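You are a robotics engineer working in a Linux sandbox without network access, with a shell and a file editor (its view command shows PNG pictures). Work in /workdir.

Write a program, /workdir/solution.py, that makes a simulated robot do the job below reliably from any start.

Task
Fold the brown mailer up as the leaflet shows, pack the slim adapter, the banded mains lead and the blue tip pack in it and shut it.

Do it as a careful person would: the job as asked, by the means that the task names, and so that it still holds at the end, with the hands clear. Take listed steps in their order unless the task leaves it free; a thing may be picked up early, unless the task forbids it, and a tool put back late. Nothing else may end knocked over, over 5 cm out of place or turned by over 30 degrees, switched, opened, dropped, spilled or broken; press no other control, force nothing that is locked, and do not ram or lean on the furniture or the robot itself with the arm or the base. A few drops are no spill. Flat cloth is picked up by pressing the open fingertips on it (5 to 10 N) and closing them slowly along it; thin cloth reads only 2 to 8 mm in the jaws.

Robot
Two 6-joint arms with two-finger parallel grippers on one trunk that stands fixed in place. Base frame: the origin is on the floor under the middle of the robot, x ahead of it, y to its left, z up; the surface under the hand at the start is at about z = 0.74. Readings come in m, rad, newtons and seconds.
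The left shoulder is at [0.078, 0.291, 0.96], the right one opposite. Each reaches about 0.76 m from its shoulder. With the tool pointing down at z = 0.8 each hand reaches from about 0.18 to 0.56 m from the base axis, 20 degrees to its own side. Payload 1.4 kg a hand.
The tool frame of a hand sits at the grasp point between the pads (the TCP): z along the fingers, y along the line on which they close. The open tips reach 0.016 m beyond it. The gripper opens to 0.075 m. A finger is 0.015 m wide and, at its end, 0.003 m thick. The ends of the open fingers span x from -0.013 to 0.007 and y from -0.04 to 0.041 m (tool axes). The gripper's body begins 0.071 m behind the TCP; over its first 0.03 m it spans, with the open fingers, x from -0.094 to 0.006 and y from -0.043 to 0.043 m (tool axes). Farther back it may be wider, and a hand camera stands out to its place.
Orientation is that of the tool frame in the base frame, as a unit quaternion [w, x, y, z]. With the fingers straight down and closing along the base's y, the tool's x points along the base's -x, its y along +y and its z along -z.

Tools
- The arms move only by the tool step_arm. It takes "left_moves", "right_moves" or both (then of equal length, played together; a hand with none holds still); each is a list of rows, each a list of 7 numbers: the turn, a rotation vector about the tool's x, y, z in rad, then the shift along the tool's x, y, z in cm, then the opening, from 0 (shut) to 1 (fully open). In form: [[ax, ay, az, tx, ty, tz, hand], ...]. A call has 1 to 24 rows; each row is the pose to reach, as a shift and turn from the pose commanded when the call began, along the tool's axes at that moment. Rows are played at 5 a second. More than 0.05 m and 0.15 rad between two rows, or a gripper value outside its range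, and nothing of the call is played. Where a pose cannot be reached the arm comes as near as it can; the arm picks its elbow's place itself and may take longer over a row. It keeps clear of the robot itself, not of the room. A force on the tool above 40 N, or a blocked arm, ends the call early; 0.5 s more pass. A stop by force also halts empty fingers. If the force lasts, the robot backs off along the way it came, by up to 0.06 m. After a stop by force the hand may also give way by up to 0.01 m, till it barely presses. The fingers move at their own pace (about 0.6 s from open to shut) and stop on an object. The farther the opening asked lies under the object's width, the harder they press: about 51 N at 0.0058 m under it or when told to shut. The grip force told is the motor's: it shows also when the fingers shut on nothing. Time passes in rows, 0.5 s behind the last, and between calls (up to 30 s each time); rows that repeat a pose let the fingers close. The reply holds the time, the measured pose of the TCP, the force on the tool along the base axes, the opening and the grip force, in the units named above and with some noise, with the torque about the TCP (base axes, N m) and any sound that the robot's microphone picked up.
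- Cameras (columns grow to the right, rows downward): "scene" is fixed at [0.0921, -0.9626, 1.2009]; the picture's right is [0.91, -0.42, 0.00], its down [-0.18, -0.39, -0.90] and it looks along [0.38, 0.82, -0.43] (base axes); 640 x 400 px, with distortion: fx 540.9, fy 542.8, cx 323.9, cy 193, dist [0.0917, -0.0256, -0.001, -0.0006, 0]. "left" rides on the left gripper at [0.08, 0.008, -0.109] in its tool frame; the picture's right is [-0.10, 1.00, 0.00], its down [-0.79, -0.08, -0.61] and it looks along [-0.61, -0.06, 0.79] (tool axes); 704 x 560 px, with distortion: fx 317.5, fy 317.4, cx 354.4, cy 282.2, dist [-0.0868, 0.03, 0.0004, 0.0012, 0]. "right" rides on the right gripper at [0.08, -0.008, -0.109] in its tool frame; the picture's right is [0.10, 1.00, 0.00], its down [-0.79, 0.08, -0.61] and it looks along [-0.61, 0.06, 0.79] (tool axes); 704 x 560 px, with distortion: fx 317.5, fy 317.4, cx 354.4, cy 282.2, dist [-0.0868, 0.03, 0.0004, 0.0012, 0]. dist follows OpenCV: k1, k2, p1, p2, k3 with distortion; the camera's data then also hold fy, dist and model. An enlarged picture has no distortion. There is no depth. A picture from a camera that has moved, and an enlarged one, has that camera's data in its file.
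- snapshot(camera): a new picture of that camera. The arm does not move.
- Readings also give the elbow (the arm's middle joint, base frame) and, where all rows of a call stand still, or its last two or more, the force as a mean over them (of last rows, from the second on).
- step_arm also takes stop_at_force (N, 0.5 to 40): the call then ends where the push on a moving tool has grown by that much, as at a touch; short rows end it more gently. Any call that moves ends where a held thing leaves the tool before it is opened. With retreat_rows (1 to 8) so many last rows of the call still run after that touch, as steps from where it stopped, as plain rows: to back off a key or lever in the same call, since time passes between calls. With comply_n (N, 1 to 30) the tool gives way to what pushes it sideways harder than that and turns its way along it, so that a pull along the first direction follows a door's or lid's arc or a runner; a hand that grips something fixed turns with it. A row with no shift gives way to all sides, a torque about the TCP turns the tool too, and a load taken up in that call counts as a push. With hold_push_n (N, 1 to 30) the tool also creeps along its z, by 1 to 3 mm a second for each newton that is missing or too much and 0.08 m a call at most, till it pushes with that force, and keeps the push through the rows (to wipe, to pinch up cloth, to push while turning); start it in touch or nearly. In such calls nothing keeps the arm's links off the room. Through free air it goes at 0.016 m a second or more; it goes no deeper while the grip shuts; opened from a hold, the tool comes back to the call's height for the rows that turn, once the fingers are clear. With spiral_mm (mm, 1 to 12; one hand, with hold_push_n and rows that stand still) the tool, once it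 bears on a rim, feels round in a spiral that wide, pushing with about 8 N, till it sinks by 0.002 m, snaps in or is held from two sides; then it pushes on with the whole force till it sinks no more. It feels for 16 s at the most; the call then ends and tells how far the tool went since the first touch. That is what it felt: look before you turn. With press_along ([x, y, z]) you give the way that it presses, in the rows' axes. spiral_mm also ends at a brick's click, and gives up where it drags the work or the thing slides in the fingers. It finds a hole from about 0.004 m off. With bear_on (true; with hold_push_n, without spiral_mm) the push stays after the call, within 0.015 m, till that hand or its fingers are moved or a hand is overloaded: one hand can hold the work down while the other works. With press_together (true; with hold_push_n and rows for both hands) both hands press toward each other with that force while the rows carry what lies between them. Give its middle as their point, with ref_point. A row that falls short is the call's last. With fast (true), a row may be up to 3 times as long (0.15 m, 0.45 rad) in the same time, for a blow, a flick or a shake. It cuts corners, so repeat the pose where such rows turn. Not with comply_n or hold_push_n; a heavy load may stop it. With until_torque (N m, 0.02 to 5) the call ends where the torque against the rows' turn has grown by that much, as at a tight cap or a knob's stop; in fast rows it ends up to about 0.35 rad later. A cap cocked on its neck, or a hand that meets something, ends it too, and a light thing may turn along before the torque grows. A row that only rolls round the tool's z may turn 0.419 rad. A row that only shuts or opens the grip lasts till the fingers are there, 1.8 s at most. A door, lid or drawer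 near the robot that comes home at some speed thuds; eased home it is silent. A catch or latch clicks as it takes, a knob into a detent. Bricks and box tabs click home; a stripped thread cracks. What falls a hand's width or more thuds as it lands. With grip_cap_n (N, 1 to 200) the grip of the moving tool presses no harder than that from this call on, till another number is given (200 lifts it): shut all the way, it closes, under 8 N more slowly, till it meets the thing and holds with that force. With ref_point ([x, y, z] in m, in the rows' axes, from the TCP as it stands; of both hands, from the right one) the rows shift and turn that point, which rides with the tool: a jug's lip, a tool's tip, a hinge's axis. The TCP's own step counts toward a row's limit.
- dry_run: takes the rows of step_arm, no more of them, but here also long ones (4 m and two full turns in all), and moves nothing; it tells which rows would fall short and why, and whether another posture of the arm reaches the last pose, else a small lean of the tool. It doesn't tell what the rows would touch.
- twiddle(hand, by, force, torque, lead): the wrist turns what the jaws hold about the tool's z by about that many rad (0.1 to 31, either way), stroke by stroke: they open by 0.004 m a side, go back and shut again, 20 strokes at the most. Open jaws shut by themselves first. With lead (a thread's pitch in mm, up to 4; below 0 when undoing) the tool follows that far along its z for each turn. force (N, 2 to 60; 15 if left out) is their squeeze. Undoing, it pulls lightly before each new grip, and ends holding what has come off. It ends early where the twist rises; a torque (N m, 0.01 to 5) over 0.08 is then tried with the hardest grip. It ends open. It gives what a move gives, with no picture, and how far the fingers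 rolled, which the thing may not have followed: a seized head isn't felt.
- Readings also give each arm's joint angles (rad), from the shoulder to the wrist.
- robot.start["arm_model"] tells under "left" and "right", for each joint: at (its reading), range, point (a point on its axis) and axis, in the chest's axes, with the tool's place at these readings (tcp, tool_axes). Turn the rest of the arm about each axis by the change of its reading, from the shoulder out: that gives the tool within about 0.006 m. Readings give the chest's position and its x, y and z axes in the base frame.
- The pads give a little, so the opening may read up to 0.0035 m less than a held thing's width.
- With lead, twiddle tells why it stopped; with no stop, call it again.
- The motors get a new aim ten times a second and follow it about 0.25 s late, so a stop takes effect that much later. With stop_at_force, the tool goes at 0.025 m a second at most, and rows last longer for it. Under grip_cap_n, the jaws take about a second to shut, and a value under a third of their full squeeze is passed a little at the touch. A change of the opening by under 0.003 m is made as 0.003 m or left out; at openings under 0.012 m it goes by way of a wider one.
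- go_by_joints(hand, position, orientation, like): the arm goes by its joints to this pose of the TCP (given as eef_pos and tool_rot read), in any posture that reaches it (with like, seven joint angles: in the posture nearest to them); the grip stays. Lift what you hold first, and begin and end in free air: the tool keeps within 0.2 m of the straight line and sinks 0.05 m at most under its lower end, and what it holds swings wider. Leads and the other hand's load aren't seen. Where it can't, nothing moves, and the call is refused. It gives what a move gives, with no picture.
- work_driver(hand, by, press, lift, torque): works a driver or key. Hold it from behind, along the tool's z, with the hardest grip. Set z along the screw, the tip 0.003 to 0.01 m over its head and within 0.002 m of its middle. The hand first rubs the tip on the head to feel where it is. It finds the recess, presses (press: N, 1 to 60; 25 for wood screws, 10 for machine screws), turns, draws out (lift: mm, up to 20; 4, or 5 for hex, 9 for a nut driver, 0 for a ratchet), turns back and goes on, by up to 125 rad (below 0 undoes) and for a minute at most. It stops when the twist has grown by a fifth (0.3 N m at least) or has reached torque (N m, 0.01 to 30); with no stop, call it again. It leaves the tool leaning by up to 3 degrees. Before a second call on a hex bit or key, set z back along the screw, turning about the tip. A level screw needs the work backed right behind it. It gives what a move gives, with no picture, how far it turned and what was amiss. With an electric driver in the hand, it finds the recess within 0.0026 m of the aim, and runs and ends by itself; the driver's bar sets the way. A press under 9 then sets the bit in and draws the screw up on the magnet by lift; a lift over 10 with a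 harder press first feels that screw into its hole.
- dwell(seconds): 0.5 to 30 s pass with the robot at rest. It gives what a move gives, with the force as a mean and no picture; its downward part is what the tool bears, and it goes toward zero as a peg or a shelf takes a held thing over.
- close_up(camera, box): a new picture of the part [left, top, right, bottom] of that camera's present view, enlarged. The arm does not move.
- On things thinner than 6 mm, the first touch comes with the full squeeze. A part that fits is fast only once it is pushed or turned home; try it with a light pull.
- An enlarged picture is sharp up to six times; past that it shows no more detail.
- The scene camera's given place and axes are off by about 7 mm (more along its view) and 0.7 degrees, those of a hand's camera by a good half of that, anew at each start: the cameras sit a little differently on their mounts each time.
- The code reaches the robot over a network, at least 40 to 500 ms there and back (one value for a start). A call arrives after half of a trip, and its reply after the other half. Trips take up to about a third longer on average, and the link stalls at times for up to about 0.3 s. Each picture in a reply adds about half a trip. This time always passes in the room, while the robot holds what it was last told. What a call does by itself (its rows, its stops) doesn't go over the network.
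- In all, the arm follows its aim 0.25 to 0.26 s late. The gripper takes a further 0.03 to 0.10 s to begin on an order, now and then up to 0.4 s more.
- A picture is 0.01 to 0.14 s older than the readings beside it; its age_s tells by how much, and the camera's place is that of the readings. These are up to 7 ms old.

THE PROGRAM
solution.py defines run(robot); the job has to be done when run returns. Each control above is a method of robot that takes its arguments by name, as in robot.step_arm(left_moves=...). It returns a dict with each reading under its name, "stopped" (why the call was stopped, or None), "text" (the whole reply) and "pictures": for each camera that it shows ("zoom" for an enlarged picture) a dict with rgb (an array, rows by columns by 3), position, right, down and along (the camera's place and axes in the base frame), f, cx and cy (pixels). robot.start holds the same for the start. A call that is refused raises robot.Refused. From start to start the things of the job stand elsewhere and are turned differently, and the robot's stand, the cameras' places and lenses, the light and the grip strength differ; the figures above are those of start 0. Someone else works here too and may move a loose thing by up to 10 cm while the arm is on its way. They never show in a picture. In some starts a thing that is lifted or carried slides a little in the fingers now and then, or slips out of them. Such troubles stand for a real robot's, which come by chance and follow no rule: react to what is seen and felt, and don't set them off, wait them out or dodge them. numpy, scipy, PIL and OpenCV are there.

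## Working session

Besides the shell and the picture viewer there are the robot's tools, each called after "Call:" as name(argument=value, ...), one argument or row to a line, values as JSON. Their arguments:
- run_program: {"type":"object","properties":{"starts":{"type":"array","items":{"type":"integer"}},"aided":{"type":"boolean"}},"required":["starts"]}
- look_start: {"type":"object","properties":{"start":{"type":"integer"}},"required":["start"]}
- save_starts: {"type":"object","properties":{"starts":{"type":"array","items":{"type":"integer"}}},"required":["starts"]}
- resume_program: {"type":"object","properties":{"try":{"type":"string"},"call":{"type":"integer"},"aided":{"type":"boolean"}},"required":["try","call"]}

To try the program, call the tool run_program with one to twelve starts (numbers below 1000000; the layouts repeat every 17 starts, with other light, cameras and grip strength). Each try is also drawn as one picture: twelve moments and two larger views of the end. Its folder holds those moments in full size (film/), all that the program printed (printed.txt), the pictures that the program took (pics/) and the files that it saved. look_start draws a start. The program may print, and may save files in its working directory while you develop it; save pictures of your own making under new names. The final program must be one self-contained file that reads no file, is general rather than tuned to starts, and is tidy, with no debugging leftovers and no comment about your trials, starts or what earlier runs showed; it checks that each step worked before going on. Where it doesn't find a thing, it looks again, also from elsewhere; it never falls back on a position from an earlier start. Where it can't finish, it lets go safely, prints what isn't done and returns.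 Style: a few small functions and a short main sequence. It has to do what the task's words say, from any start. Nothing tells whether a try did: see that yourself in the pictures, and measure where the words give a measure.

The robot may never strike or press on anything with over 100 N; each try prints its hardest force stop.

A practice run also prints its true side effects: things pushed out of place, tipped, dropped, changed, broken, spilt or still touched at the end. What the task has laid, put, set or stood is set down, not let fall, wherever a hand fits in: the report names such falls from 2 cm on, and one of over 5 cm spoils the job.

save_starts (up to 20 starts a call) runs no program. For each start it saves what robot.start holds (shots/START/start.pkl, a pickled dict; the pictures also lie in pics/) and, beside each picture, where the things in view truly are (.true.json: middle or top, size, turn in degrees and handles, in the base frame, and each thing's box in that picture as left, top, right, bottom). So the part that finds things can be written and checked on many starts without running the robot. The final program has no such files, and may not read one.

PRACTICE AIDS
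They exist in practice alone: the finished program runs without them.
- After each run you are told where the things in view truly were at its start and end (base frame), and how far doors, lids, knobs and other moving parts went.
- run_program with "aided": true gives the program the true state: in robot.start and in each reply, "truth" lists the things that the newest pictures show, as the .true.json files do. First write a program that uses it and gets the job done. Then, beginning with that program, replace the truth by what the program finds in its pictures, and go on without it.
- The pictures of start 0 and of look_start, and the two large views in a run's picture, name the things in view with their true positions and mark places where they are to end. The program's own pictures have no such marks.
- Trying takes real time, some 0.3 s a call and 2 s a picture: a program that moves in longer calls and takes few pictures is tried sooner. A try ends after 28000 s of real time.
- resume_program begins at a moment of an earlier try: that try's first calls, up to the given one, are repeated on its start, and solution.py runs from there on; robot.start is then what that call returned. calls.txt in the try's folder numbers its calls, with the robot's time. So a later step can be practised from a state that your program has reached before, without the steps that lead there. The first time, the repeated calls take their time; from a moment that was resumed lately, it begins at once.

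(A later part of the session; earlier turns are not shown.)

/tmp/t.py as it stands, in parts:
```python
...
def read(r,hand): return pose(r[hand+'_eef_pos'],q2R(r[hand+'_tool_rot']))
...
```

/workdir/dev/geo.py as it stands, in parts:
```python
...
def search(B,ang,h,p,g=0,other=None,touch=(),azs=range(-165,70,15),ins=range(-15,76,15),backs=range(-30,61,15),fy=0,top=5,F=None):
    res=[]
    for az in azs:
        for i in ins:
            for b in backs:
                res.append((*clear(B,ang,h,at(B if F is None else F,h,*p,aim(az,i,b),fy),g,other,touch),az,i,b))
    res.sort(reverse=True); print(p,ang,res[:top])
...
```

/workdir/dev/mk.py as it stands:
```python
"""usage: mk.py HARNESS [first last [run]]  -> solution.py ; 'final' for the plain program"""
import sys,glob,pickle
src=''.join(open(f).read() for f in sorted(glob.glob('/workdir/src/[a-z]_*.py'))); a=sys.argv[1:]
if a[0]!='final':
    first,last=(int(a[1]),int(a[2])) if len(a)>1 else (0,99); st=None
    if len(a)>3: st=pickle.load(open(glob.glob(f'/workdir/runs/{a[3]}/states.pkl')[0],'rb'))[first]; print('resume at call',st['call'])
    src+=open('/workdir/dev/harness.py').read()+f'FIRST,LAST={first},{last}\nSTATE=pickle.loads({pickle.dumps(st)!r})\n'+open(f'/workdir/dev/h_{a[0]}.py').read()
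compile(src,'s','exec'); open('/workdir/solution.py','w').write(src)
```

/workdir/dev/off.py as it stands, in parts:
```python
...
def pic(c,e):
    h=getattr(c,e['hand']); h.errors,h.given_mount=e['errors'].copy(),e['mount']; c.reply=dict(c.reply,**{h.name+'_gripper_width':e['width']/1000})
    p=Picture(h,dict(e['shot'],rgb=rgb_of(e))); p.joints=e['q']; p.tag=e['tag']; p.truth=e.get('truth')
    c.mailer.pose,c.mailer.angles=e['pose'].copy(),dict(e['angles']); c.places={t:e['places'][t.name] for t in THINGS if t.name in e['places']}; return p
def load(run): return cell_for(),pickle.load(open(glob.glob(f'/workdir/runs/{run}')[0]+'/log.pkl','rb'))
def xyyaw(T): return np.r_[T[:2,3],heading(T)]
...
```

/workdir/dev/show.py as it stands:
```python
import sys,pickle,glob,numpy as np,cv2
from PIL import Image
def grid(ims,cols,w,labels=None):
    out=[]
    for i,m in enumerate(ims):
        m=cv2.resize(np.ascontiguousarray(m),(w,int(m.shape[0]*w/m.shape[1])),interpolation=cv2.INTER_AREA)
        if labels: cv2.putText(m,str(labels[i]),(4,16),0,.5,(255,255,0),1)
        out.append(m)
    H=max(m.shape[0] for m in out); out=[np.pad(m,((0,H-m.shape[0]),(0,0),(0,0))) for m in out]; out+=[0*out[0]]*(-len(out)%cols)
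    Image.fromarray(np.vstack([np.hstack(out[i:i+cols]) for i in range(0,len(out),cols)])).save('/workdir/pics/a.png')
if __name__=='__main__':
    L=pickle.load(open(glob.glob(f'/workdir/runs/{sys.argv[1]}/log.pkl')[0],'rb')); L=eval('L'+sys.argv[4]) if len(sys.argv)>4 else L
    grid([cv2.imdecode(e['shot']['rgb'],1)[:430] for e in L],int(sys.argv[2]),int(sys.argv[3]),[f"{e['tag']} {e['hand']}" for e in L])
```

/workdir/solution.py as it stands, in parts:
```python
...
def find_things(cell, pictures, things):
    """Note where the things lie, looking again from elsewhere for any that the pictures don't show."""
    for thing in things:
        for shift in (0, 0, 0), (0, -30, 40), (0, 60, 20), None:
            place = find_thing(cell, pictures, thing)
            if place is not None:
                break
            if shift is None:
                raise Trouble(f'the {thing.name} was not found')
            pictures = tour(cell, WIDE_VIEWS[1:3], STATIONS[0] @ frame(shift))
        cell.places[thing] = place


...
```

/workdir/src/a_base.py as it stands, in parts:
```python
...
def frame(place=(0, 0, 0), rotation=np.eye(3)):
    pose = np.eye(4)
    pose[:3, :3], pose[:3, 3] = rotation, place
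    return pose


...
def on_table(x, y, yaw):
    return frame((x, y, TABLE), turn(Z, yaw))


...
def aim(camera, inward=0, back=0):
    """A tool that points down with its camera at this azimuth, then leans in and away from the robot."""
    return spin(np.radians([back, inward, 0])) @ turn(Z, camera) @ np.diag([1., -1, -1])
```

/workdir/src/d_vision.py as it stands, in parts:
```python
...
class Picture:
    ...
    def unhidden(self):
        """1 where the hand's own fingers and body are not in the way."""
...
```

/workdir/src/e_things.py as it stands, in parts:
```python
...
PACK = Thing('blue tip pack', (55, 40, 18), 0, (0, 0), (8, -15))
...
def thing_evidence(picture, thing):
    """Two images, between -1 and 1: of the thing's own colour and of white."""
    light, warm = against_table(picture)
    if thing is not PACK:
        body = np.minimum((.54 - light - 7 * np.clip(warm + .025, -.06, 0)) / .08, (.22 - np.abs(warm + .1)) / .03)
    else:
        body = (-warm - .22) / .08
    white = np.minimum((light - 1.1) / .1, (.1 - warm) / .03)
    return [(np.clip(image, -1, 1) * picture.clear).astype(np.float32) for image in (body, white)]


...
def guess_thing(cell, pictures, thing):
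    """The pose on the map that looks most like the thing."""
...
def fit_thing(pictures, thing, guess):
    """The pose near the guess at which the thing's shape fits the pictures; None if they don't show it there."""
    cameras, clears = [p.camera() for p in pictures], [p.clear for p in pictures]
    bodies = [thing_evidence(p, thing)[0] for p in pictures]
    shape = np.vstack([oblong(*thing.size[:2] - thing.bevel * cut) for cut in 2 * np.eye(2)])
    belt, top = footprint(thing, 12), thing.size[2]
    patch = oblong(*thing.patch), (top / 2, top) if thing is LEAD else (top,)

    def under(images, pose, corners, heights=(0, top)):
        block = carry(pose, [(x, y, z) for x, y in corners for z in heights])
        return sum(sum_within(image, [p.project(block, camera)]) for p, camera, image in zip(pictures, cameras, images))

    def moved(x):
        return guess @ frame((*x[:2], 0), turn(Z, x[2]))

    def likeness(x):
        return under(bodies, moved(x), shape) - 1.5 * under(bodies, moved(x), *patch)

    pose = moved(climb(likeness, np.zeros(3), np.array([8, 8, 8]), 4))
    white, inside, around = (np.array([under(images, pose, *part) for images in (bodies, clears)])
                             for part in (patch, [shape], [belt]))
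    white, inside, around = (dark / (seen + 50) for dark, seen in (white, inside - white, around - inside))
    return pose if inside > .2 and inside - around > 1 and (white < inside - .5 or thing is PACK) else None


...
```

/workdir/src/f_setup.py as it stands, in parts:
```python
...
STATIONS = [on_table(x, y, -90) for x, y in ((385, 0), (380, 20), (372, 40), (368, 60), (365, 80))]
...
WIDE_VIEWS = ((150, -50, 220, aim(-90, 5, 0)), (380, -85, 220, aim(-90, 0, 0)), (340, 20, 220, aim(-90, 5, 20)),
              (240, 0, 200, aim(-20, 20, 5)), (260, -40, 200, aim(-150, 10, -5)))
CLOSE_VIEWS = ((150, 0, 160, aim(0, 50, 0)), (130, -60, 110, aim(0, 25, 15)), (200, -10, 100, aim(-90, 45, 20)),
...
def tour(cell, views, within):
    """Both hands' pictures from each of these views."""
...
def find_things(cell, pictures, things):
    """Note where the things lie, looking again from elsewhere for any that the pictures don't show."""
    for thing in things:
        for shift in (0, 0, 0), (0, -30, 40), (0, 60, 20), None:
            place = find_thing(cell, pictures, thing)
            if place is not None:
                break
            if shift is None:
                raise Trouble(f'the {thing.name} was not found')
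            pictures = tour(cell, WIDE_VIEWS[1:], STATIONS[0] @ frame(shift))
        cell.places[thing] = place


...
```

View /workdir/pics/a.png

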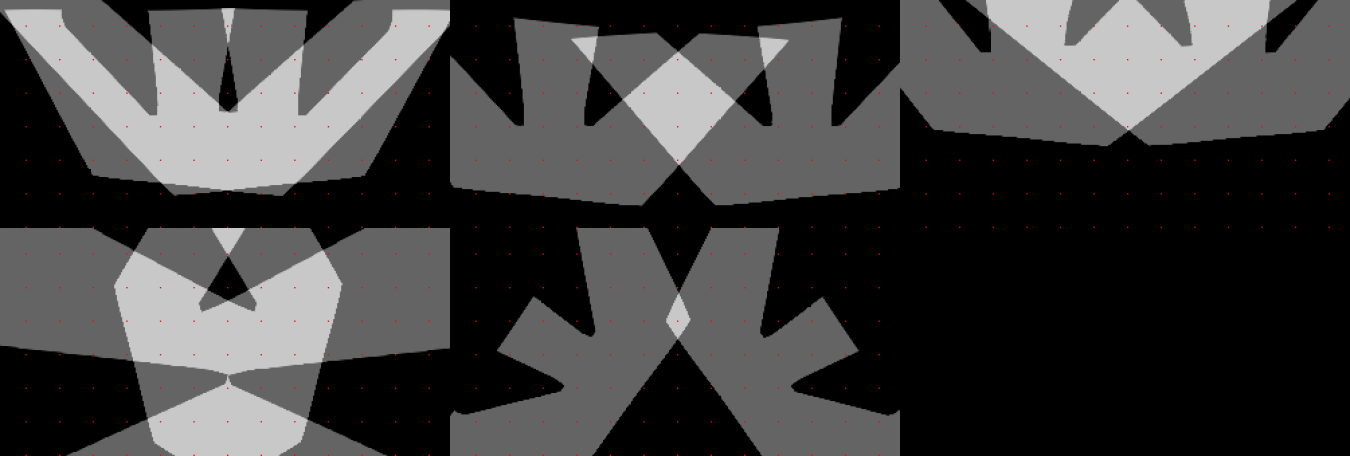

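```bash
cd /workdir/dev; cat > t28.py <<'E'
exec(open('off.py').read())
c,L=load('083_start13'); P=[pic(c,e) for e in L]
for e,p in zip(L,P): p.hand.errors=[x for x in L if x['hand']==e['hand']][-1]['errors']
for ps in P[:8],P[8:12]:
    g=guess_thing(c,ps,PACK); print(xyyaw(g),fit_thing(ps,PACK,g) is not None, fit_thing(ps,PACK,on_table(233,-379,63)) is not None)
ps=[P[3],P[9],P[13]]
grid([p.shot['rgb'][:400] for p in ps]+[np.dstack([(127+127*thing_evidence(p,PACK)[0][:400]).astype(np.uint8)]*3) for p in ps],3,450)
E
python3 t28.py
```

```text
[392. 520.  18.] False False
[392. 520.  12.] False False
```

View /workdir/pics/a.png

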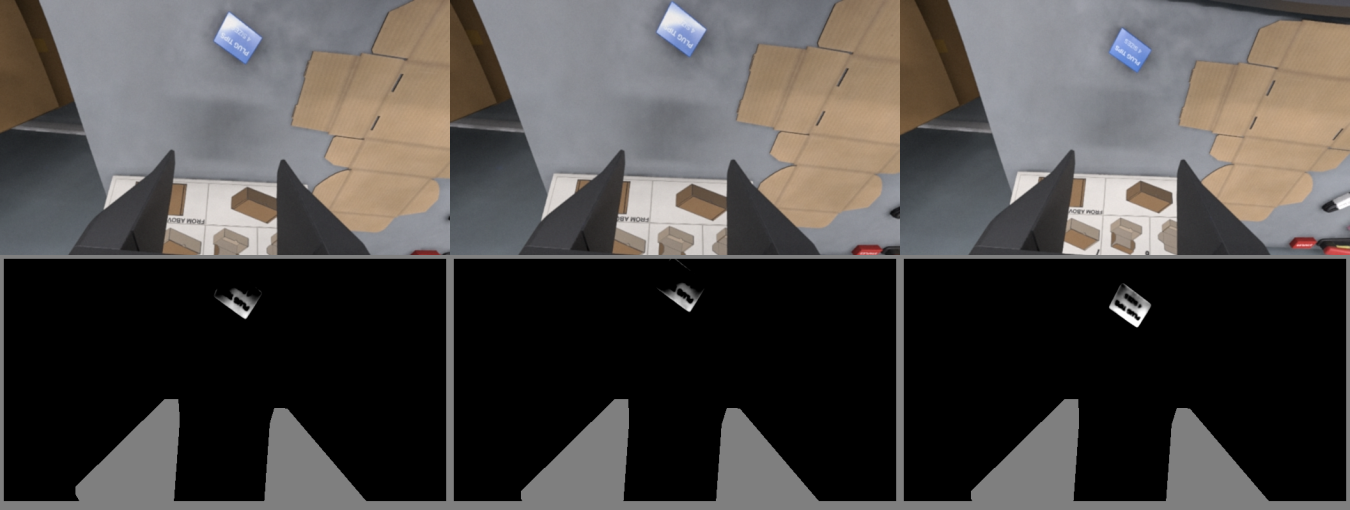

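```bash
cd /workdir; python3 - <<'E'
p='src/e_things.py'; s=open(p).read()
s=s.replace("""        body = (-warm - .22) / .08
""","""        body = np.maximum((-warm * np.maximum(light, .7) - .16) / .06, -1. * (light < 1.25))
""")
open(p,'w').write(s)
p='src/f_setup.py'; s=open(p).read()
s=s.replace(""", (260, -40, 200, aim(-150, 10, -5)))""",""")""")
s=s.replace("tour(cell, WIDE_VIEWS[1:], STATIONS[0] @ frame(shift))","tour(cell, WIDE_VIEWS[1:3], STATIONS[0] @ frame(shift))")
open(p,'w').write(s)
E
cd dev; cat t18.py; cat > t28.py <<'E'
import re
src=open('off.py').read()
exec(src)
exec(re.search(r"def fit_thing.*?\n\n\n",open('../src/e_things.py').read(),re.S)[0].replace("    return pose if inside","    V[:]=white,inside,around\n    return pose if inside"))
V=np.zeros(3)
for run in sys.argv[1:]:
    c,L=load(run); P=[pic(c,e) for e in L[:8]]
    for e in L[8:12]: getattr(c,e['hand']).errors=e['errors']
    if len(L)<=8: continue
    for p in P: p.clear=p.unhidden()
    T={t['name']:t for e in L[:8] for t in e['truth'] or []}; o=[]
    for th in (PACK,):
        g=guess_thing(c,P,th); f=fit_thing(P,th,g); o+=[f is not None,xyyaw(g)[:2]-1000*np.array(T[th.name]['centre'][:2]),V.copy()]
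    if 'tape measure' in T:
        f=fit_thing(P,PACK,on_table(*(1000*np.array(T['tape measure']['centre'][:2])),0)); o+=['tape',f is not None,V.copy()]
    print(run,*o)
E
python3 t28.py 083_start13 083_start10 083_start7 080_start9 080_start5 078_start8 078_start3 078_start15 2>&1 | tail -12; ls ../runs | grep 07[678]
```

```text
exec(open('off.py').read().replace("*.py'))))","*.py'))).replace('    return pose if inside','    print(np.r_[inside,around,white],xyyaw(inv(guess)@pose));OUT.append(pose)\\n    return pose if inside'))"))
ims=[];OUT=[]
for run,calls in (('079_start10',range(50,59)),('079_start9',range(28,33))):
    c,L=load(run)
    for e in L:
        if e['call'] not in calls: continue
        p=pic(c,e); print(run,e['call'],end=' ')
        if LEAD not in c.places: print(); continue
        fit_thing([p],LEAD,c.places[LEAD]); Q=OUT[-1]
        im=p.shot['rgb'].copy(); cv2.polylines(im,[cv2.convexHull(p.project(carry(Q,[(x,y,z) for x,y in footprint(LEAD,0) for z in(0,18)]),p.camera()).astype(np.int32))],True,(255,255,0),1); ims.append(im[60:420,170:530])
grid(ims,7,220)
for m in pickle.load(open('../runs/079_start5/moves.pkl','rb')):
    if 78<=m[1]<=84 or 55<=m[1]<=62: print(m[1],*[(v['where'].round(0),np.round(v['force'])) for v in m[3].values()])
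083_start13 True [-5. -1.] [ 0.02  0.39 -0.97] tape False [-0.02 -0.2  -0.93]
083_start10 True [ 4. -5.] [ 0.02  0.48 -0.82] tape False [-0.04 -0.2  -0.96]
083_start7 True [-8.  4.] [ 0.04  0.84 -0.95] tape False [-0.01 -0.32 -0.96]
080_start9 True [-16.   9.] [ 0.06  0.76 -0.95] tape False [-0.04 -0.24 -0.81]
080_start5 True [-2. -6.] [ 0.09  0.7  -0.92] tape False [ 0.01 -0.14 -0.95]
078_start8 True [-6.  7.] [ 0.09  0.71 -0.87] tape False [ 0.05 -0.03 -0.9 ]
Traceback (most recent call last):
  File "/workdir/dev/t28.py", line 7, in <module>
    c,L=load(run); P=[pic(c,e) for e in L[:8]]
        ~~~~^^^^^
  File "<string>", line 15, in load
IndexError: list index out of range
076_start0
077_start10
077_start15
077_start3
077_start8
078_start10
078_start5
078_start8
078_start9
```

```bash
cd /workdir; wc -l src/* dev/harness.py dev/h_truth.py dev/mk.py; cat src/a_base.py src/b_arm.py
```

```text
   81 src/a_base.py
  258 src/b_arm.py
   53 src/c_card.py
  244 src/d_vision.py
  118 src/e_things.py
  118 src/f_setup.py
  163 src/g_pack.py
  243 src/h_fold.py
   99 src/i_lid.py
   25 src/z_cell.py
   48 dev/harness.py
   49 dev/h_truth.py
    8 dev/mk.py
 1507 total
"""Fold a roll-end mailer from its flat blank, pack three things in it and shut it.

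Lengths are in mm and forces in N; angles are in degrees, but joint angles in rad.
The mailer's frame lies on the table under the middle of its floor: x to the right, y toward
the lid, z up. Every step is written for the right hand; the left one plays its mirror image.
"""
from collections import namedtuple
from itertools import product

import cv2
import numpy as np
from numpy.linalg import inv, norm
from scipy import ndimage
from scipy.optimize import least_squares
from scipy.spatial.transform import Rotation

TABLE = 740.
X, Y, Z = np.eye(3)


class Trouble(Exception):
    """A step did not work out."""


# ---------------------------------------------------------------- frames

def spin(vector):
    """The rotation matrix of a rotation vector in rad."""
    return cv2.Rodrigues(np.asarray(vector, float))[0]


def turn(axis, degrees):
    return spin(np.radians(degrees) * np.asarray(axis, float))


def unspin(rotation):
    return Rotation.from_matrix(rotation).as_rotvec()


def frame(place=(0, 0, 0), rotation=np.eye(3)):
    pose = np.eye(4)
    pose[:3, :3], pose[:3, 3] = rotation, place
    return pose


def nudge(six):
    """The frame of a shift and a rotation vector."""
    return frame(six[:3], spin(six[3:6]))


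def on_table(x, y, yaw):
    return frame((x, y, TABLE), turn(Z, yaw))


def heading(pose):
    return np.degrees(np.arctan2(pose[1, 0], pose[0, 0]))


def carry(pose, points):
    return np.asarray(points, float) @ pose[:3, :3].T + pose[:3, 3]


def between(a, b, share):
    rotation = a[:3, :3] @ spin(share * unspin(a[:3, :3].T @ b[:3, :3]))
    return frame(a[:3, 3] + share * (b[:3, 3] - a[:3, 3]), rotation)


def strides(a, b, shift, degrees):
    """How many steps of at most this size lead from one pose to the other."""
    step = inv(a) @ b
    return int(np.ceil(max(norm(step[:3, 3]) / shift, np.degrees(norm(unspin(step[:3, :3]))) / degrees)))


def polar(degrees, radius=1.):
    return radius * np.array([np.cos(np.radians(degrees)), np.sin(np.radians(degrees))])


def aim(camera, inward=0, back=0):
    """A tool that points down with its camera at this azimuth, then leans in and away from the robot."""
    return spin(np.radians([back, inward, 0])) @ turn(Z, camera) @ np.diag([1., -1, -1])


# ---------------------------------------------------------------- arms

LOW = np.array([-2.58, -1.535, .035, -1.535, .035, -2.059])
HIGH = np.array([3.01, 2.059, 3.054, 1.535, 3.106, 2.059])
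STIFFNESS = np.array([80, 80, 80, 10, 10, 10]) * 1000.       # N mm per rad
FRICTION = np.array([.0073, .0078, .008, .02, .02, .015])    # rad by which an unloaded joint trails
LOAD_FRICTION = np.array([0, 2.3, 2.3, 6, 0, 0]) * 1e-6      # rad more per N mm
SAG = np.array([0, -.0025, -.0045, 0, 0, 0])
BACKLASH = np.array([.0022, 0, 0, 0, .0023, 0])              # rad by which a link trails its motor
FLEX = .11 / STIFFNESS                                       # rad per N mm that the readings don't show
MASSES = ((1, (0, 0, 132), 1.2), (2, (130, 0, 60), 1.), (3, (40, 0, -50), .4), (6, (-30, 0, -124), .9))
TIP = frame((0, 0, 14))      # the fingertips, from the TCP; all poses below are theirs
WRIST = np.array([-44, 0, -180.3])
BULK = [(x, y * sign, z) for sign in (1, -1) for x, y, z in      # corners of the open fingers and of the camera
        ((7, 62, -70), (7, 62, -100), (-94, 62, -70), (-94, 62, -100), (104, 14, -120), (104, 14, -148))]
PEDESTAL = np.array([166, 425, 862])     # its upper front corner
DOWN = np.diag([-1., 1, -1])
OPEN = 75.
FINGER = OPEN / 2
BRISK, STEADY = (35, 8), (20, 5.7)   # mm and degrees a row


def links(side, q):
    """The frames of the six joints and of the fingertips."""
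    square = np.pi / 2
    steps = [((60, 300 * side, 960), -side * q[0] * Z), ((20, 0, 0), q[1] * Y), ((0, 0, 264), (q[2] - square) * Y),
             ((245, 0, 60), (q[3] - square) * Y), ((0, 0, -74), side * (q[4] - square) * X),
             ((0, 0, 0), side * q[5] * Z), (WRIST, np.pi * Y)]
    chain = [np.eye(4)]
    for place, vector in steps:
        chain.append(chain[-1] @ frame(place, spin(vector)))
    return chain[1:]


def joints_for(side, pose):
    """The joint angles of a fingertip pose, or None if it is too far away."""
    wrist = carry(pose, WRIST) - (60, 300 * side, 960)
    swing = np.arctan2(wrist[1], wrist[0])
    wrist, tool = spin(-swing * Z) @ wrist, spin(-swing * Z) @ pose[:3, :3]
    roll, pitch = np.arcsin(np.clip(tool[1, 2], -1, 1)), np.arctan2(-tool[0, 2], -tool[2, 2])
    out, up = wrist[0] - 20 + 74 * np.sin(pitch), wrist[2] + 74 * np.cos(pitch)
    upper, fore = 264, np.hypot(245, 60)
    cosine = (out ** 2 + up ** 2 - upper ** 2 - fore ** 2) / (2 * upper * fore)
    if abs(cosine) > 1:
        return None
    bend = np.arccos(cosine)
    shoulder = np.arctan2(out, up) - np.arctan2(fore * np.sin(bend), upper + fore * cosine)
    elbow = bend + np.arctan2(60, 245)
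    rest = (spin(pitch * Y) @ spin(roll * X)).T @ tool @ DOWN
    return np.array([-side * swing, shoulder, elbow, pitch + np.pi - shoulder - elbow,
                     np.pi / 2 + side * roll, side * np.arctan2(rest[1, 0], rest[0, 0])])


def jacobian(side, q):
    chain = links(side, q)
    axes = (-side * Z, Y, Y, Y, side * X, side * Z)
    axes = [link[:3, :3] @ axis for link, axis in zip(chain, axes)]
    return np.array([[*np.cross(axis, chain[6][:3, 3] - link[:3, 3]), *axis] for axis, link in zip(axes, chain)]).T


def gravity_load(side, q):
    chain, load = links(side, q), np.zeros(6)
    for link, middle, mass in MASSES:
        for j in range(1, min(link, 3) + 1):
            load[j] += np.cross(carry(chain[link], middle) - chain[j][:3, 3], 9.81 * mass * Z) @ chain[j][:3, 1]
    return load


def pedestal_gap(pose):
    return (np.abs(carry(pose, BULK)) - PEDESTAL).max(1).min()


Leg = namedtuple('Leg', 'hand poses grip push relax')
Order = namedtuple('Order', 'told goal travel push')


class Hand:
    """One arm: where it truly is, where it is meant to be, and what it is told so that it gets there."""

    def __init__(self, cell, name):
        self.cell, self.name = cell, name
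        self.side = 1 if name == 'left' else -1
        self.errors = np.zeros(18)       # of the shoulder's place, the joints' zeros and the camera's mount
        shot = cell.reply['pictures'][name]
        axes = Rotation.from_matrix(np.array([shot['right'], shot['down'], shot['along']]).T).as_matrix()
        self.given_mount = inv(self.reading()) @ frame(1000 * np.array(shot['position']), axes)
        self.opening = OPEN
        self.order, self.adrift = None, True
        self.take_stock()

    @property
    def other(self):
        return self.cell.right if self is self.cell.left else self.cell.left

    @property
    def width(self):
        return 1000 * self.cell.reply[self.name + '_gripper_width']

    def reading(self):
        w, x, y, z = self.cell.reply[self.name + '_tool_rot']
        place = 1000 * np.array(self.cell.reply[self.name + '_eef_pos'])
        return frame(place, Rotation.from_quat([x, y, z, w]).as_matrix()) @ TIP

    def joints(self):
        """The links' angles, but for the errors of their zeros."""
        q = joints_for(self.side, self.reading())
        return q - FLEX * gravity_load(self.side, q) - BACKLASH * self.order.travel

    def take_stock(self):
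        """Go on from where the arm stands; what it was last told is then known only roughly."""
        self.order, self.adrift = Order(self.reading(), None, np.zeros(6), np.zeros(6)), True
        self.order = self.order._replace(goal=self.joints())

    def anchor(self):
        """In free air: give the present order as an absolute pose, so that relative rows start from a known one."""
        if self.adrift:
            tcp = self.order.told @ inv(TIP)
            self.cell.call('go_by_joints', hand=self.name, position=(tcp[:3, 3] / 1000).tolist(),
                           orientation=np.roll(Rotation.from_matrix(tcp[:3, :3]).as_quat(), 1).tolist(),
                           like=self.cell.reply[self.name + '_joint angles'])
            self.adrift = False

    def stand(self, errors):
        shoulder = frame((60, 300 * self.side, 960))
        return shoulder @ nudge(errors) @ inv(shoulder)

    def pose(self, q=None, errors=None):
        """The true fingertip pose at these joint angles."""
        q, errors = self.joints() if q is None else q, self.errors if errors is None else errors
        return self.stand(errors) @ links(self.side, q + errors[6:12])[6]

    def mount(self, errors=None):
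        """The camera's true pose in the fingertips' frame."""
        return self.given_mount @ nudge((self.errors if errors is None else errors)[12:])

    def goal(self):
        return self.pose(self.order.goal)

    def slack(self, pose):
        """How far the joints stay from their limits at this pose, and the hand from the robot's pedestal."""
        q = joints_for(self.side, inv(self.stand(self.errors)) @ pose)
        if q is None:
            return -np.inf
        q = q - self.errors[6:12]
        return min((q - LOW).min(), (HIGH - q).min(), q[2] - .3, pedestal_gap(links(self.side, q)[6]) / 150)

    def solve(self, pose):
        """The joint angles for a true pose; at a joint's limit the tool's lean gives way."""
        pose, zero = inv(self.stand(self.errors)) @ pose, self.errors[6:12]
        q = joints_for(self.side, pose)
        if q is None:
            raise Trouble(f'a place is out of the {self.name} hand\'s reach')
        low, high, weight = LOW + zero + .06, HIGH + zero - .06, np.array([1, 1, 1, 30, 30, 30])
        for _ in range(6 if (q < low).any() or (q > high).any() else 0):
            q = np.clip(q, low, high)
            free, now = (q > low) & (q < high), links(self.side, q)[6]
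            miss = np.r_[(pose - now)[:3, 3], unspin(pose[:3, :3] @ now[:3, :3].T)]
            rates = jacobian(self.side, q)[:, free]
            q[free] += np.linalg.lstsq(rates * weight[:, None], weight * miss, rcond=None)[0]
        return q - zero

    def lead(self, q, travel, push):
        """The order that makes the soft joints come to rest at q, pushing with this force and torque.

        Where that order would lie in the pedestal, the hand pushes less and leans away from it.
        """
        flip, axes = np.array([-self.side, 1, 1]), self.cell.mailer.pose[:3, :3]
        full = jacobian(self.side, q).T @ np.r_[axes @ (flip * push[:3]), axes @ (-self.side * flip * push[3:])]
        weight = gravity_load(self.side, q)
        for give in np.linspace(0, 1, 41):
            torque = (1 - give) * full
            trail = FRICTION + BACKLASH + LOAD_FRICTION * np.abs(weight + torque)
            told = q + SAG + FLEX * weight + trail * travel + torque / STIFFNESS
            told = links(self.side, np.clip(told, LOW, HIGH))[6]
            told[:3, :3] = turn(Y, 12 * give) @ told[:3, :3]
            if pedestal_gap(told) > 1:
                break
        return Order(told, q, travel, push)

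    def at(self, x, y, z, tool, finger=0, within=None):
        """The pose that puts the point `finger` along the jaws at this place of the mailer's (mirrored) frame."""
        flip, swap = np.diag([-self.side, 1, 1]), np.diag([1, -self.side, 1])
        local = frame(flip @ (np.array([x, y, z]) - finger * tool[:, 1]), flip @ tool @ swap)
        return (self.cell.mailer.pose if within is None else within) @ local

    def where(self, finger=0):
        return carry(inv(self.cell.mailer.pose) @ self.pose(), (0, -self.side * finger, 0)) * (-self.side, 1, 1)

    def to(self, *poses, grip=None, push=None, relax=False):
        """This hand's part in a move: poses to pass, the jaws' opening, and the force (and torque) to end with."""
        push = self.order.push if push is None else np.r_[push, np.zeros(5)][:6]
        return Leg(self, poses or (self.goal(),), self.opening if grip is None else grip, push, relax)

    def go(self, *poses, grip=None, push=None, relax=False, **how):
        move(self.to(*poses, grip=grip, push=push, relax=relax), **how)


def stations(legs, pace, least):
    """The hands' poses row by row, in step with each other."""
    rows, last = [], [leg.hand.goal() for leg in legs]
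    for i in range(max(len(leg.poses) for leg in legs)):
        ahead = [leg.poses[min(i, len(leg.poses) - 1)] for leg in legs]
        count = max(least, *(strides(a, b, *pace) for a, b in zip(last, ahead)))
        rows += [[between(a, b, (k + 1) / count) for a, b in zip(last, ahead)] for k in range(count)]
        last = ahead
    return rows


def orders(legs, rows):
    """What the hands are told row by row, with more rows where an order would jump."""
    told, last = [], [leg.hand.order for leg in legs]
    for i, poses in enumerate(rows):
        share, ahead = (i + 1) / len(rows), []
        for leg, pose, before in zip(legs, poses, last):
            hand, q = leg.hand, leg.hand.solve(pose)
            travel = np.clip(before.travel + (q - before.goal) / .003, -1, 1)
            ahead.append(hand.lead(q, hand.order.travel * (1 - share) if leg.relax else travel,
                                   hand.order.push + share * (leg.push - hand.order.push)))
        count = max(1, *(strides(a.told, b.told, 46, 8.3) for a, b in zip(last, ahead)))
        told += [[b._replace(told=between(a.told, b.told, (k + 1) / count)) for a, b in zip(last, ahead)]
                 for k in range(count)]
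        last = ahead
    return told


def row_of(hand, told, opening):
    step = TIP @ inv(hand.order.told) @ told @ inv(TIP)
    return [*unspin(step[:3, :3]).tolist(), *(step[:3, 3] / 10).tolist(), float(opening / OPEN)]


def move(*legs, pace=STEADY, hold=1, least=1, ramp=False, squeeze=None):
    """Play the legs together. `hold` rows wait at the end; with `ramp` the jaws move in step with the way."""
    cell = legs[0].hand.cell
    pace = (pace, STEADY[1]) if np.isscalar(pace) else pace
    told = orders(legs, stations(legs, pace, least))
    shares = [(i + 1) / len(told) if ramp else 1 for i in range(len(told))] + [1] * hold
    openings = [[leg.hand.opening + share * (leg.grip - leg.hand.opening) for leg in legs] for share in shares]
    told += told[-1:] * hold
    for first in range(0, len(told), 24):
        part = list(zip(told, openings))[first:first + 24]
        rows = {leg.hand.name + '_moves': [row_of(leg.hand, row[i].told, jaws[i]) for row, jaws in part]
                for i, leg in enumerate(legs)}
        reply = cell.call('step_arm', **rows, **({'grip_cap_n': squeeze} if squeeze else {}))
        for leg, order, opening in zip(legs, *part[-1]):
            leg.hand.order, leg.hand.opening = order, opening
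        if reply['stopped']:
            idle = [hand.to() for hand in cell.hands if hand.order.push.any() and hand.name + '_moves' not in rows]
            for hand in cell.hands:
                hand.take_stock()
            if 'held thing' not in reply['stopped']:
                raise Trouble(reply['stopped'])
            return move(*(leg._replace(poses=leg.poses[-1:]) for leg in legs), *idle, pace=pace, hold=hold)
        short = [hand for hand in cell.hands if f'{hand.name} hand out of reach' in reply['text']]
        for hand in short:
            hand.take_stock()
        if short:
            raise Trouble(f'the {short[0].name} arm fell short')
```

```bash
cd /workdir; cat src/c_card.py src/d_vision.py
```

```text
# ---------------------------------------------------------------- the mailer

CARD = 3.
Panel = namedtuple('Panel', 'parent hinge axis corners')
EAR = [(100, 67.5), (156, 67.5), (160, 71), (160, 114), (135, 127.5), (100, 130)]
HALF_TUCK = [(88, 256), (88, 297), (85, 309), (78, 316), (67, 318.5)]


def mirrored(corners):
    return [(-x, y) for x, y in corners[::-1]]


def blank_panels():
    """The blank's panels: each with its parent, its crease and its corners as it lies flat."""
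    panels = {'floor': Panel(None, (0, 0), (1, 0), [(-103.2, -64), (103.2, -64), (103.2, 64), (-103.2, 64)]),
              'front': Panel('floor', (0, -64), (-1, 0), [(-100, -132), (100, -132), (100, -64), (-100, -64)]),
              'back': Panel('floor', (0, 64), (1, 0), [(-100, 64), (100, 64), (100, 132), (-100, 132)]),
              'lid': Panel('back', (0, 132), (1, 0), [(-92, 132), (92, 132), (92, 256), (-92, 256)]),
              'tuck': Panel('lid', (0, 256), (1, 0), HALF_TUCK + mirrored(HALF_TUCK))}
    sides = {'front ear': ('front', 100, [(x, -y) for x, y in EAR[::-1]]),
             'back ear': ('back', 100, EAR),
             'outer wall': ('floor', 103.2, [(103.2, -65.5), (171.3, -65.5), (171.3, 65.5), (103.2, 65.5)]),
             'wall top': ('outer wall', 171.3, [(171.3, -61.5), (178.2, -61.3), (178.2, 61.3), (171.3, 61.5)]),
             'inner wall': ('wall top', 178.2, [(178.2, -61.3), (244.3, -58.5), (244.3, 58.5), (178.2, 61.3)]),
             'wing': ('lid', 92, [(92, 136), (105, 138), (117, 145), (130, 157), (142, 173), (151.5, 188),
                                  (151.5, 229), (92, 250)])}
    for side, sign in ('right', 1), ('left', -1):
        for name, (parent, x, corners) in sides.items():
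            panels[f'{side} {name}'] = Panel(parent if parent in panels else f'{side} {parent}', (sign * x, 0),
                                             (0, -sign), corners if sign > 0 else mirrored(corners))
    return panels


PANELS = blank_panels()


def panel_poses(angles):
    """Each panel's pose in the mailer's frame, with the creases at these angles."""
    poses = {None: np.eye(4)}
    for name, panel in PANELS.items():
        hinge = frame((*panel.hinge, CARD / 2))
        poses[name] = poses[panel.parent] @ hinge @ frame(rotation=turn((*panel.axis, 0), angles.get(name, 0))) @ inv(hinge)
    return poses


class Mailer:
    """Where the mailer stands and how far each crease is folded."""

    def __init__(self):
        self.pose = on_table(385, 0, -90)
        self.angles = dict.fromkeys(list(PANELS)[1:], 0.)


# ---------------------------------------------------------------- pictures

CELL = 4.                                   # mm a cell of the table's map
MAP_X, MAP_Y = np.arange(100, 780, CELL), np.arange(-660, 680, CELL)
FINGER_HULL = [(x, y, z) for z, back, wedge in ((17, 4, -7), (-37, 15, -50), (-60, 24, -97))
               for x in (7, wedge) for y in (0, back)]


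class Picture:
    """A hand camera's picture, with the joint readings at which it was taken."""

    def __init__(self, hand, shot):
        self.hand, self.joints, self.width, self.shot = hand, hand.joints(), hand.width, shot
        colour = cv2.GaussianBlur(shot['rgb'].astype(np.float32), (0, 0), .8) + 1
        self.grey = colour.mean(2)
        self.warm = (colour[..., 0] - colour[..., 2]) / (colour[..., 0] + colour[..., 2])
        self.green = colour[..., 1] / self.grey - 1
        self.clear = self.unhidden()

    def camera(self, errors=None):
        return self.hand.pose(self.joints, errors) @ self.hand.mount(errors)

    def project(self, points, camera):
        x, y, depth = np.moveaxis(carry(inv(camera), points), -1, 0)
        x, y = (np.clip(a / np.maximum(depth, 1), -3, 3) for a in (x, y))
        (k1, k2, p1, p2, k3), r2, shot = self.shot['dist'], x * x + y * y, self.shot
        stretch = 1 + r2 * (k1 + r2 * (k2 + r2 * k3))
        return np.stack([shot['f'] * (x * stretch + 2 * p1 * x * y + p2 * (r2 + 2 * x * x)) + shot['cx'],
                         shot['fy'] * (y * stretch + 2 * p2 * x * y + p1 * (r2 + 2 * y * y)) + shot['cy']], -1)

    def unhidden(self):
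        """1 where the hand's own fingers and body are not in the way."""
        clear = np.ones(self.grey.shape, np.uint8)
        for sign in 1, -1:
            hull = self.project((np.array(FINGER_HULL) + self.width / 2 * Y) * (1, sign, 1) - TIP[:3, 3], self.hand.mount())
            cv2.fillConvexPoly(clear, cv2.convexHull(hull.astype(np.int32)), 0)
        clear[int(.7 * len(clear)):] = 0
        return cv2.erode(clear, np.ones((13, 13), np.uint8), borderValue=0).astype(np.float32)

    def from_above(self, image, height, xs=MAP_X, ys=MAP_Y):
        """An image of this camera, laid on a level plane at this height over the table."""
        grid = np.stack(np.broadcast_arrays(xs[:, None], ys, TABLE + height), -1)
        return sample(image, self.project(grid, self.camera()))

    def brownness(self):
        """1 on card and 0 on the grey table, whatever the light."""
        return np.clip((self.warm - .04) / .16, 0, 1) * (np.abs(self.green) < .09)


def sample(image, pixels):
    return cv2.remap(image, pixels.astype(np.float32), None, cv2.INTER_LINEAR)


def snapshot(hand):
    return Picture(hand, hand.cell.call('snapshot', camera=hand.name)['pictures'][hand.name])


def best_match(evidence, stencil, yaws):
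    """Where on the map a stencil fits best, and turned how: its score and its pose."""
    found, half = [], len(stencil) // 2
    for yaw in yaws:
        rotation = turn(Z, yaw)[:2, :2]
        turned = cv2.warpAffine(stencil, np.c_[rotation, half - rotation @ (half, half)], stencil.shape[:2],
                                flags=cv2.WARP_INVERSE_MAP + cv2.INTER_LINEAR)
        score = np.atleast_3d(cv2.filter2D(evidence, -1, turned, borderType=cv2.BORDER_CONSTANT)).sum(2)
        i, j = np.unravel_index(score.argmax(), score.shape)
        found.append((score[i, j], MAP_X[i], MAP_Y[j], yaw))
    score, *place = max(found)
    return score, on_table(*place)


def sum_within(image, shapes):
    """The sum of an image within the convex hulls of these sets of pixels."""
    mask = np.zeros(image.shape, np.uint8)
    for pixels in shapes:
        cv2.fillConvexPoly(mask, cv2.convexHull(np.round(8 * pixels).astype(np.int32)), 1, shift=3)
    return cv2.mean(image, mask)[0] * cv2.countNonZero(mask)


def climb(score, x, steps, halvings):
    """Go uphill from x, one coordinate at a time, with ever smaller steps."""
    best = score(x)
    for _ in range(halvings + 1):
        before = -np.inf
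        while best > before:
            before = best
            for step in np.r_[np.diag(steps), -np.diag(steps)]:
                if (found := score(x + step)) > best:
                    x, best = x + step, found
        steps = steps / 2
    return x


# ---------------------------------------------------------------- finding the mailer

Sighting = namedtuple('Sighting', 'picture camera weight')   # a camera's pose in the flat blank's frame
TIP_CORNERS = (6.5, -39, 2), (6.5, 39, 2)
ERROR_SIZES = np.repeat([10, .012, .05, .05, 4, .006], 3)


def rim(panel, spacing=5):
    """Points round a panel, and the directions that lead out of it there."""
    points, outward = [], []
    for a, b in zip(panel.corners, np.roll(panel.corners, -1, 0)):
        count = int(norm(b - a) / spacing) + 1
        points += [(*(a + (b - a) * (k + .5) / count), CARD / 2) for k in range(count)]
        outward += [np.cross((*(b - a) / norm(b - a), 0), Z)] * count
    return np.array(points), np.array(outward)


RIMS = {name: rim(panel) for name, panel in PANELS.items()}
RIM_POINTS, RIM_OUTWARD = (np.vstack(part) for part in zip(*RIMS.values()))
RIM_PANEL = np.repeat(np.arange(len(RIMS)), [len(points) for points, _ in RIMS.values()])


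def blank_stencil():
    """The flat blank on the map's grid: 1 inside it and -1 in a belt round it."""
    half = int(360 / CELL)
    inside = np.zeros((2 * half + 1,) * 2, np.float32)
    for panel in PANELS.values():
        cv2.fillPoly(inside, [np.round(np.array(panel.corners)[:, ::-1] / CELL + half).astype(np.int32)], 1)
    return 2 * inside - cv2.dilate(inside, np.ones((17, 17), np.uint8))


def find_blank(pictures):
    """The flat blank's rough pose."""
    evidence = sum(p.from_above((2 * p.brownness() - 1) * p.clear, CARD) for p in pictures)
    return best_match(np.clip(evidence, -2, 2), blank_stencil(), range(0, 360, 4))[1]


def folded(points, panels, angles):
    """Where points of the flat blank, on the panels with these numbers, lie in the mailer's frame."""
    poses = panel_poses(angles)
    poses = np.array([poses[name] for name in PANELS])[panels]
    return np.einsum('nij,nj->ni', poses[:, :3, :3], points) + poses[:, :3, 3]


def outline(picture, camera, angles):
    """The rim points that lie on the mailer's outline in a picture: points, panels, pixels and outward directions."""
    def pixels(offset):
        return picture.project(folded(RIM_POINTS + offset, RIM_PANEL, angles), camera)

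    middle, faces = pixels(0), (pixels(-CARD / 2 * Z), pixels(CARD / 2 * Z))
    along = pixels(np.cross(Z, RIM_OUTWARD)) - middle
    normal = along[:, ::-1] * (1, -1) / (norm(along, axis=1)[:, None] + 1e-9)
    normal *= np.sign(np.sum(normal * (pixels(RIM_OUTWARD) - middle), 1))[:, None]
    upper = np.sum(normal * (faces[1] - middle), 1)[:, None] > 0
    covered = np.zeros_like(picture.grey)
    for number in range(len(PANELS)):
        hull = cv2.convexHull(np.vstack([face[RIM_PANEL == number] for face in faces]).astype(np.float32))
        cv2.fillConvexPoly(covered, np.round(hull).astype(np.int32), 1)
    edge = np.where(upper, faces[1], faces[0])
    beyond = edge[:, None] + normal[:, None] * np.array([[2.5], [4]])
    keep = (sample(covered, beyond).max(1) < .3) & (sample(picture.clear, beyond).min(1) > .9)
    points = RIM_POINTS + np.where(upper, 1, -1) * CARD / 2 * Z
    return points[keep], RIM_PANEL[keep], edge[keep], normal[keep]


def edges_seen(picture, camera, angles, reach):
    """The outline's points for which an end of the card is seen within `reach` pixels, with the pixels where it is."""
    points, panels, edge, normal = outline(picture, camera, angles)
    if not len(points):
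        return points, panels, edge, normal
    steps = np.arange(-reach - 1.5, reach + 2, .5)
    lines = edge[:, None] + normal[:, None] * steps[:, None]
    brown, clear = sample(picture.brownness(), lines), sample(picture.clear, lines)
    fall = (brown[:, :-6] - brown[:, 6:]) * (clear[:, 3:-3] > .9)
    near = np.abs(np.arange(fall.shape[1]) - fall.argmax(1)[:, None]) <= 4
    weight = np.clip(fall, 1e-6, 1) ** 2 * near
    seen = edge + normal * (weight @ steps[3:-3] / weight.sum(1))[:, None]
    keep = fall.max(1) > .4
    return points[keep], panels[keep], seen[keep], normal[keep]


def sight_blank(picture, blank, reaches):
    """Fit the camera to the flat blank's outline; None if too little of it is found."""
    camera = inv(blank) @ picture.camera()
    for reach in reaches:
        points, _, seen, normal = edges_seen(picture, camera, {}, reach)

        def misses(x):
            return np.r_[np.sum((picture.project(points, camera @ nudge(x)) - seen) * normal, 1), x[:3] / 50, 5 * x[3:]]

        fit = least_squares(misses, np.zeros(6), loss='cauchy', f_scale=max(.5, reach / 6), x_scale=[10] * 3 + [.03] * 3)
        camera = camera @ nudge(fit.x)
    if np.sum(np.abs(fit.fun) < 1.2) < max(80, .7 * len(outline(picture, camera, {})[0])):
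        return None
    scatter = 4 * inv(fit.jac.T @ fit.jac) + np.diag([.4] * 3 + [.0015] * 3) ** 2
    return Sighting(picture, camera, np.linalg.cholesky(inv(scatter)).T)


def fingertips(pictures):
    """The pixels of the two open fingertips, which are dark in all of a hand's pictures."""
    grey, first, tips = np.max([p.grey for p in pictures], 0), pictures[0], []
    for u, v in first.project(TIP_CORNERS, first.hand.mount()):
        us, vs = np.arange(u - 40, u + 40, .25), np.arange(v - 30, v + 40, .25)
        patch = sample(grey, np.stack(np.meshgrid(us, vs), -1))
        parts, _ = ndimage.label(patch < (np.percentile(patch, 4) + np.percentile(patch, 60)) / 2)
        rows, columns = np.nonzero(parts == np.bincount(parts[-1])[1:].argmax() + 1)
        tips.append((us[columns[rows < rows.min() + 10]].mean(), vs[rows.min()]))
    return np.array(tips)


def calibrate(cell, rounds):
    """Fit the arms' and cameras' errors to rounds of sightings, in each of which the blank lay still.

    Sets the mailer's pose to that of the last round and returns that round's typical misfit, 1 being normal.
    """
    pictures = {hand: [s.picture for sightings in rounds for s in sightings if s.picture.hand is hand]
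                for hand in cell.hands}
    if not all(pictures.values()):
        raise Trouble('a hand did not see the blank')
    tips = {hand: fingertips(pictures[hand]) for hand in cell.hands}
    guesses = [sightings[0].picture.camera() @ inv(sightings[0].camera) for sightings in rounds]

    def unpack(x):
        blanks = [on_table(*(guess[:2, 3] + 10 * shift[:2]), heading(guess) + shift[2])
                  for guess, shift in zip(guesses, x[36:].reshape(-1, 3))]
        return dict(zip(cell.hands, x[:36].reshape(2, 18) * ERROR_SIZES)), blanks

    def misses(x):
        errors, blanks = unpack(x)
        parts = [x[:36]]
        parts += [(pictures[h][0].project(TIP_CORNERS, h.mount(errors[h])) - tips[h]).ravel() / .4 for h in cell.hands]
        for blank, sightings in zip(blanks, rounds):
            for picture, camera, weight in sightings:
                miss = inv(blank @ camera) @ picture.camera(errors[picture.hand])
                parts.append(weight @ np.r_[miss[:3, 3], unspin(miss[:3, :3])])
        return np.concatenate(parts)

    start = np.r_[cell.left.errors / ERROR_SIZES, cell.right.errors / ERROR_SIZES, np.zeros(3 * len(rounds))]
    fit = least_squares(misses, start, loss='soft_l1', f_scale=3, max_nfev=12)
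    errors, blanks = unpack(fit.x)
    for hand in cell.hands:
        hand.errors = errors[hand]
        for picture in pictures[hand]:
            picture.clear = picture.unhidden()
    cell.mailer.pose = blanks[-1]
    return np.sqrt(np.mean(fit.fun[-6 * len(rounds[-1]):] ** 2))


def sight_all(pictures, blank, reaches=(40, 25, 15, 8, 4, 3)):
    return list(filter(None, (sight_blank(picture, blank, reaches) for picture in pictures)))
```

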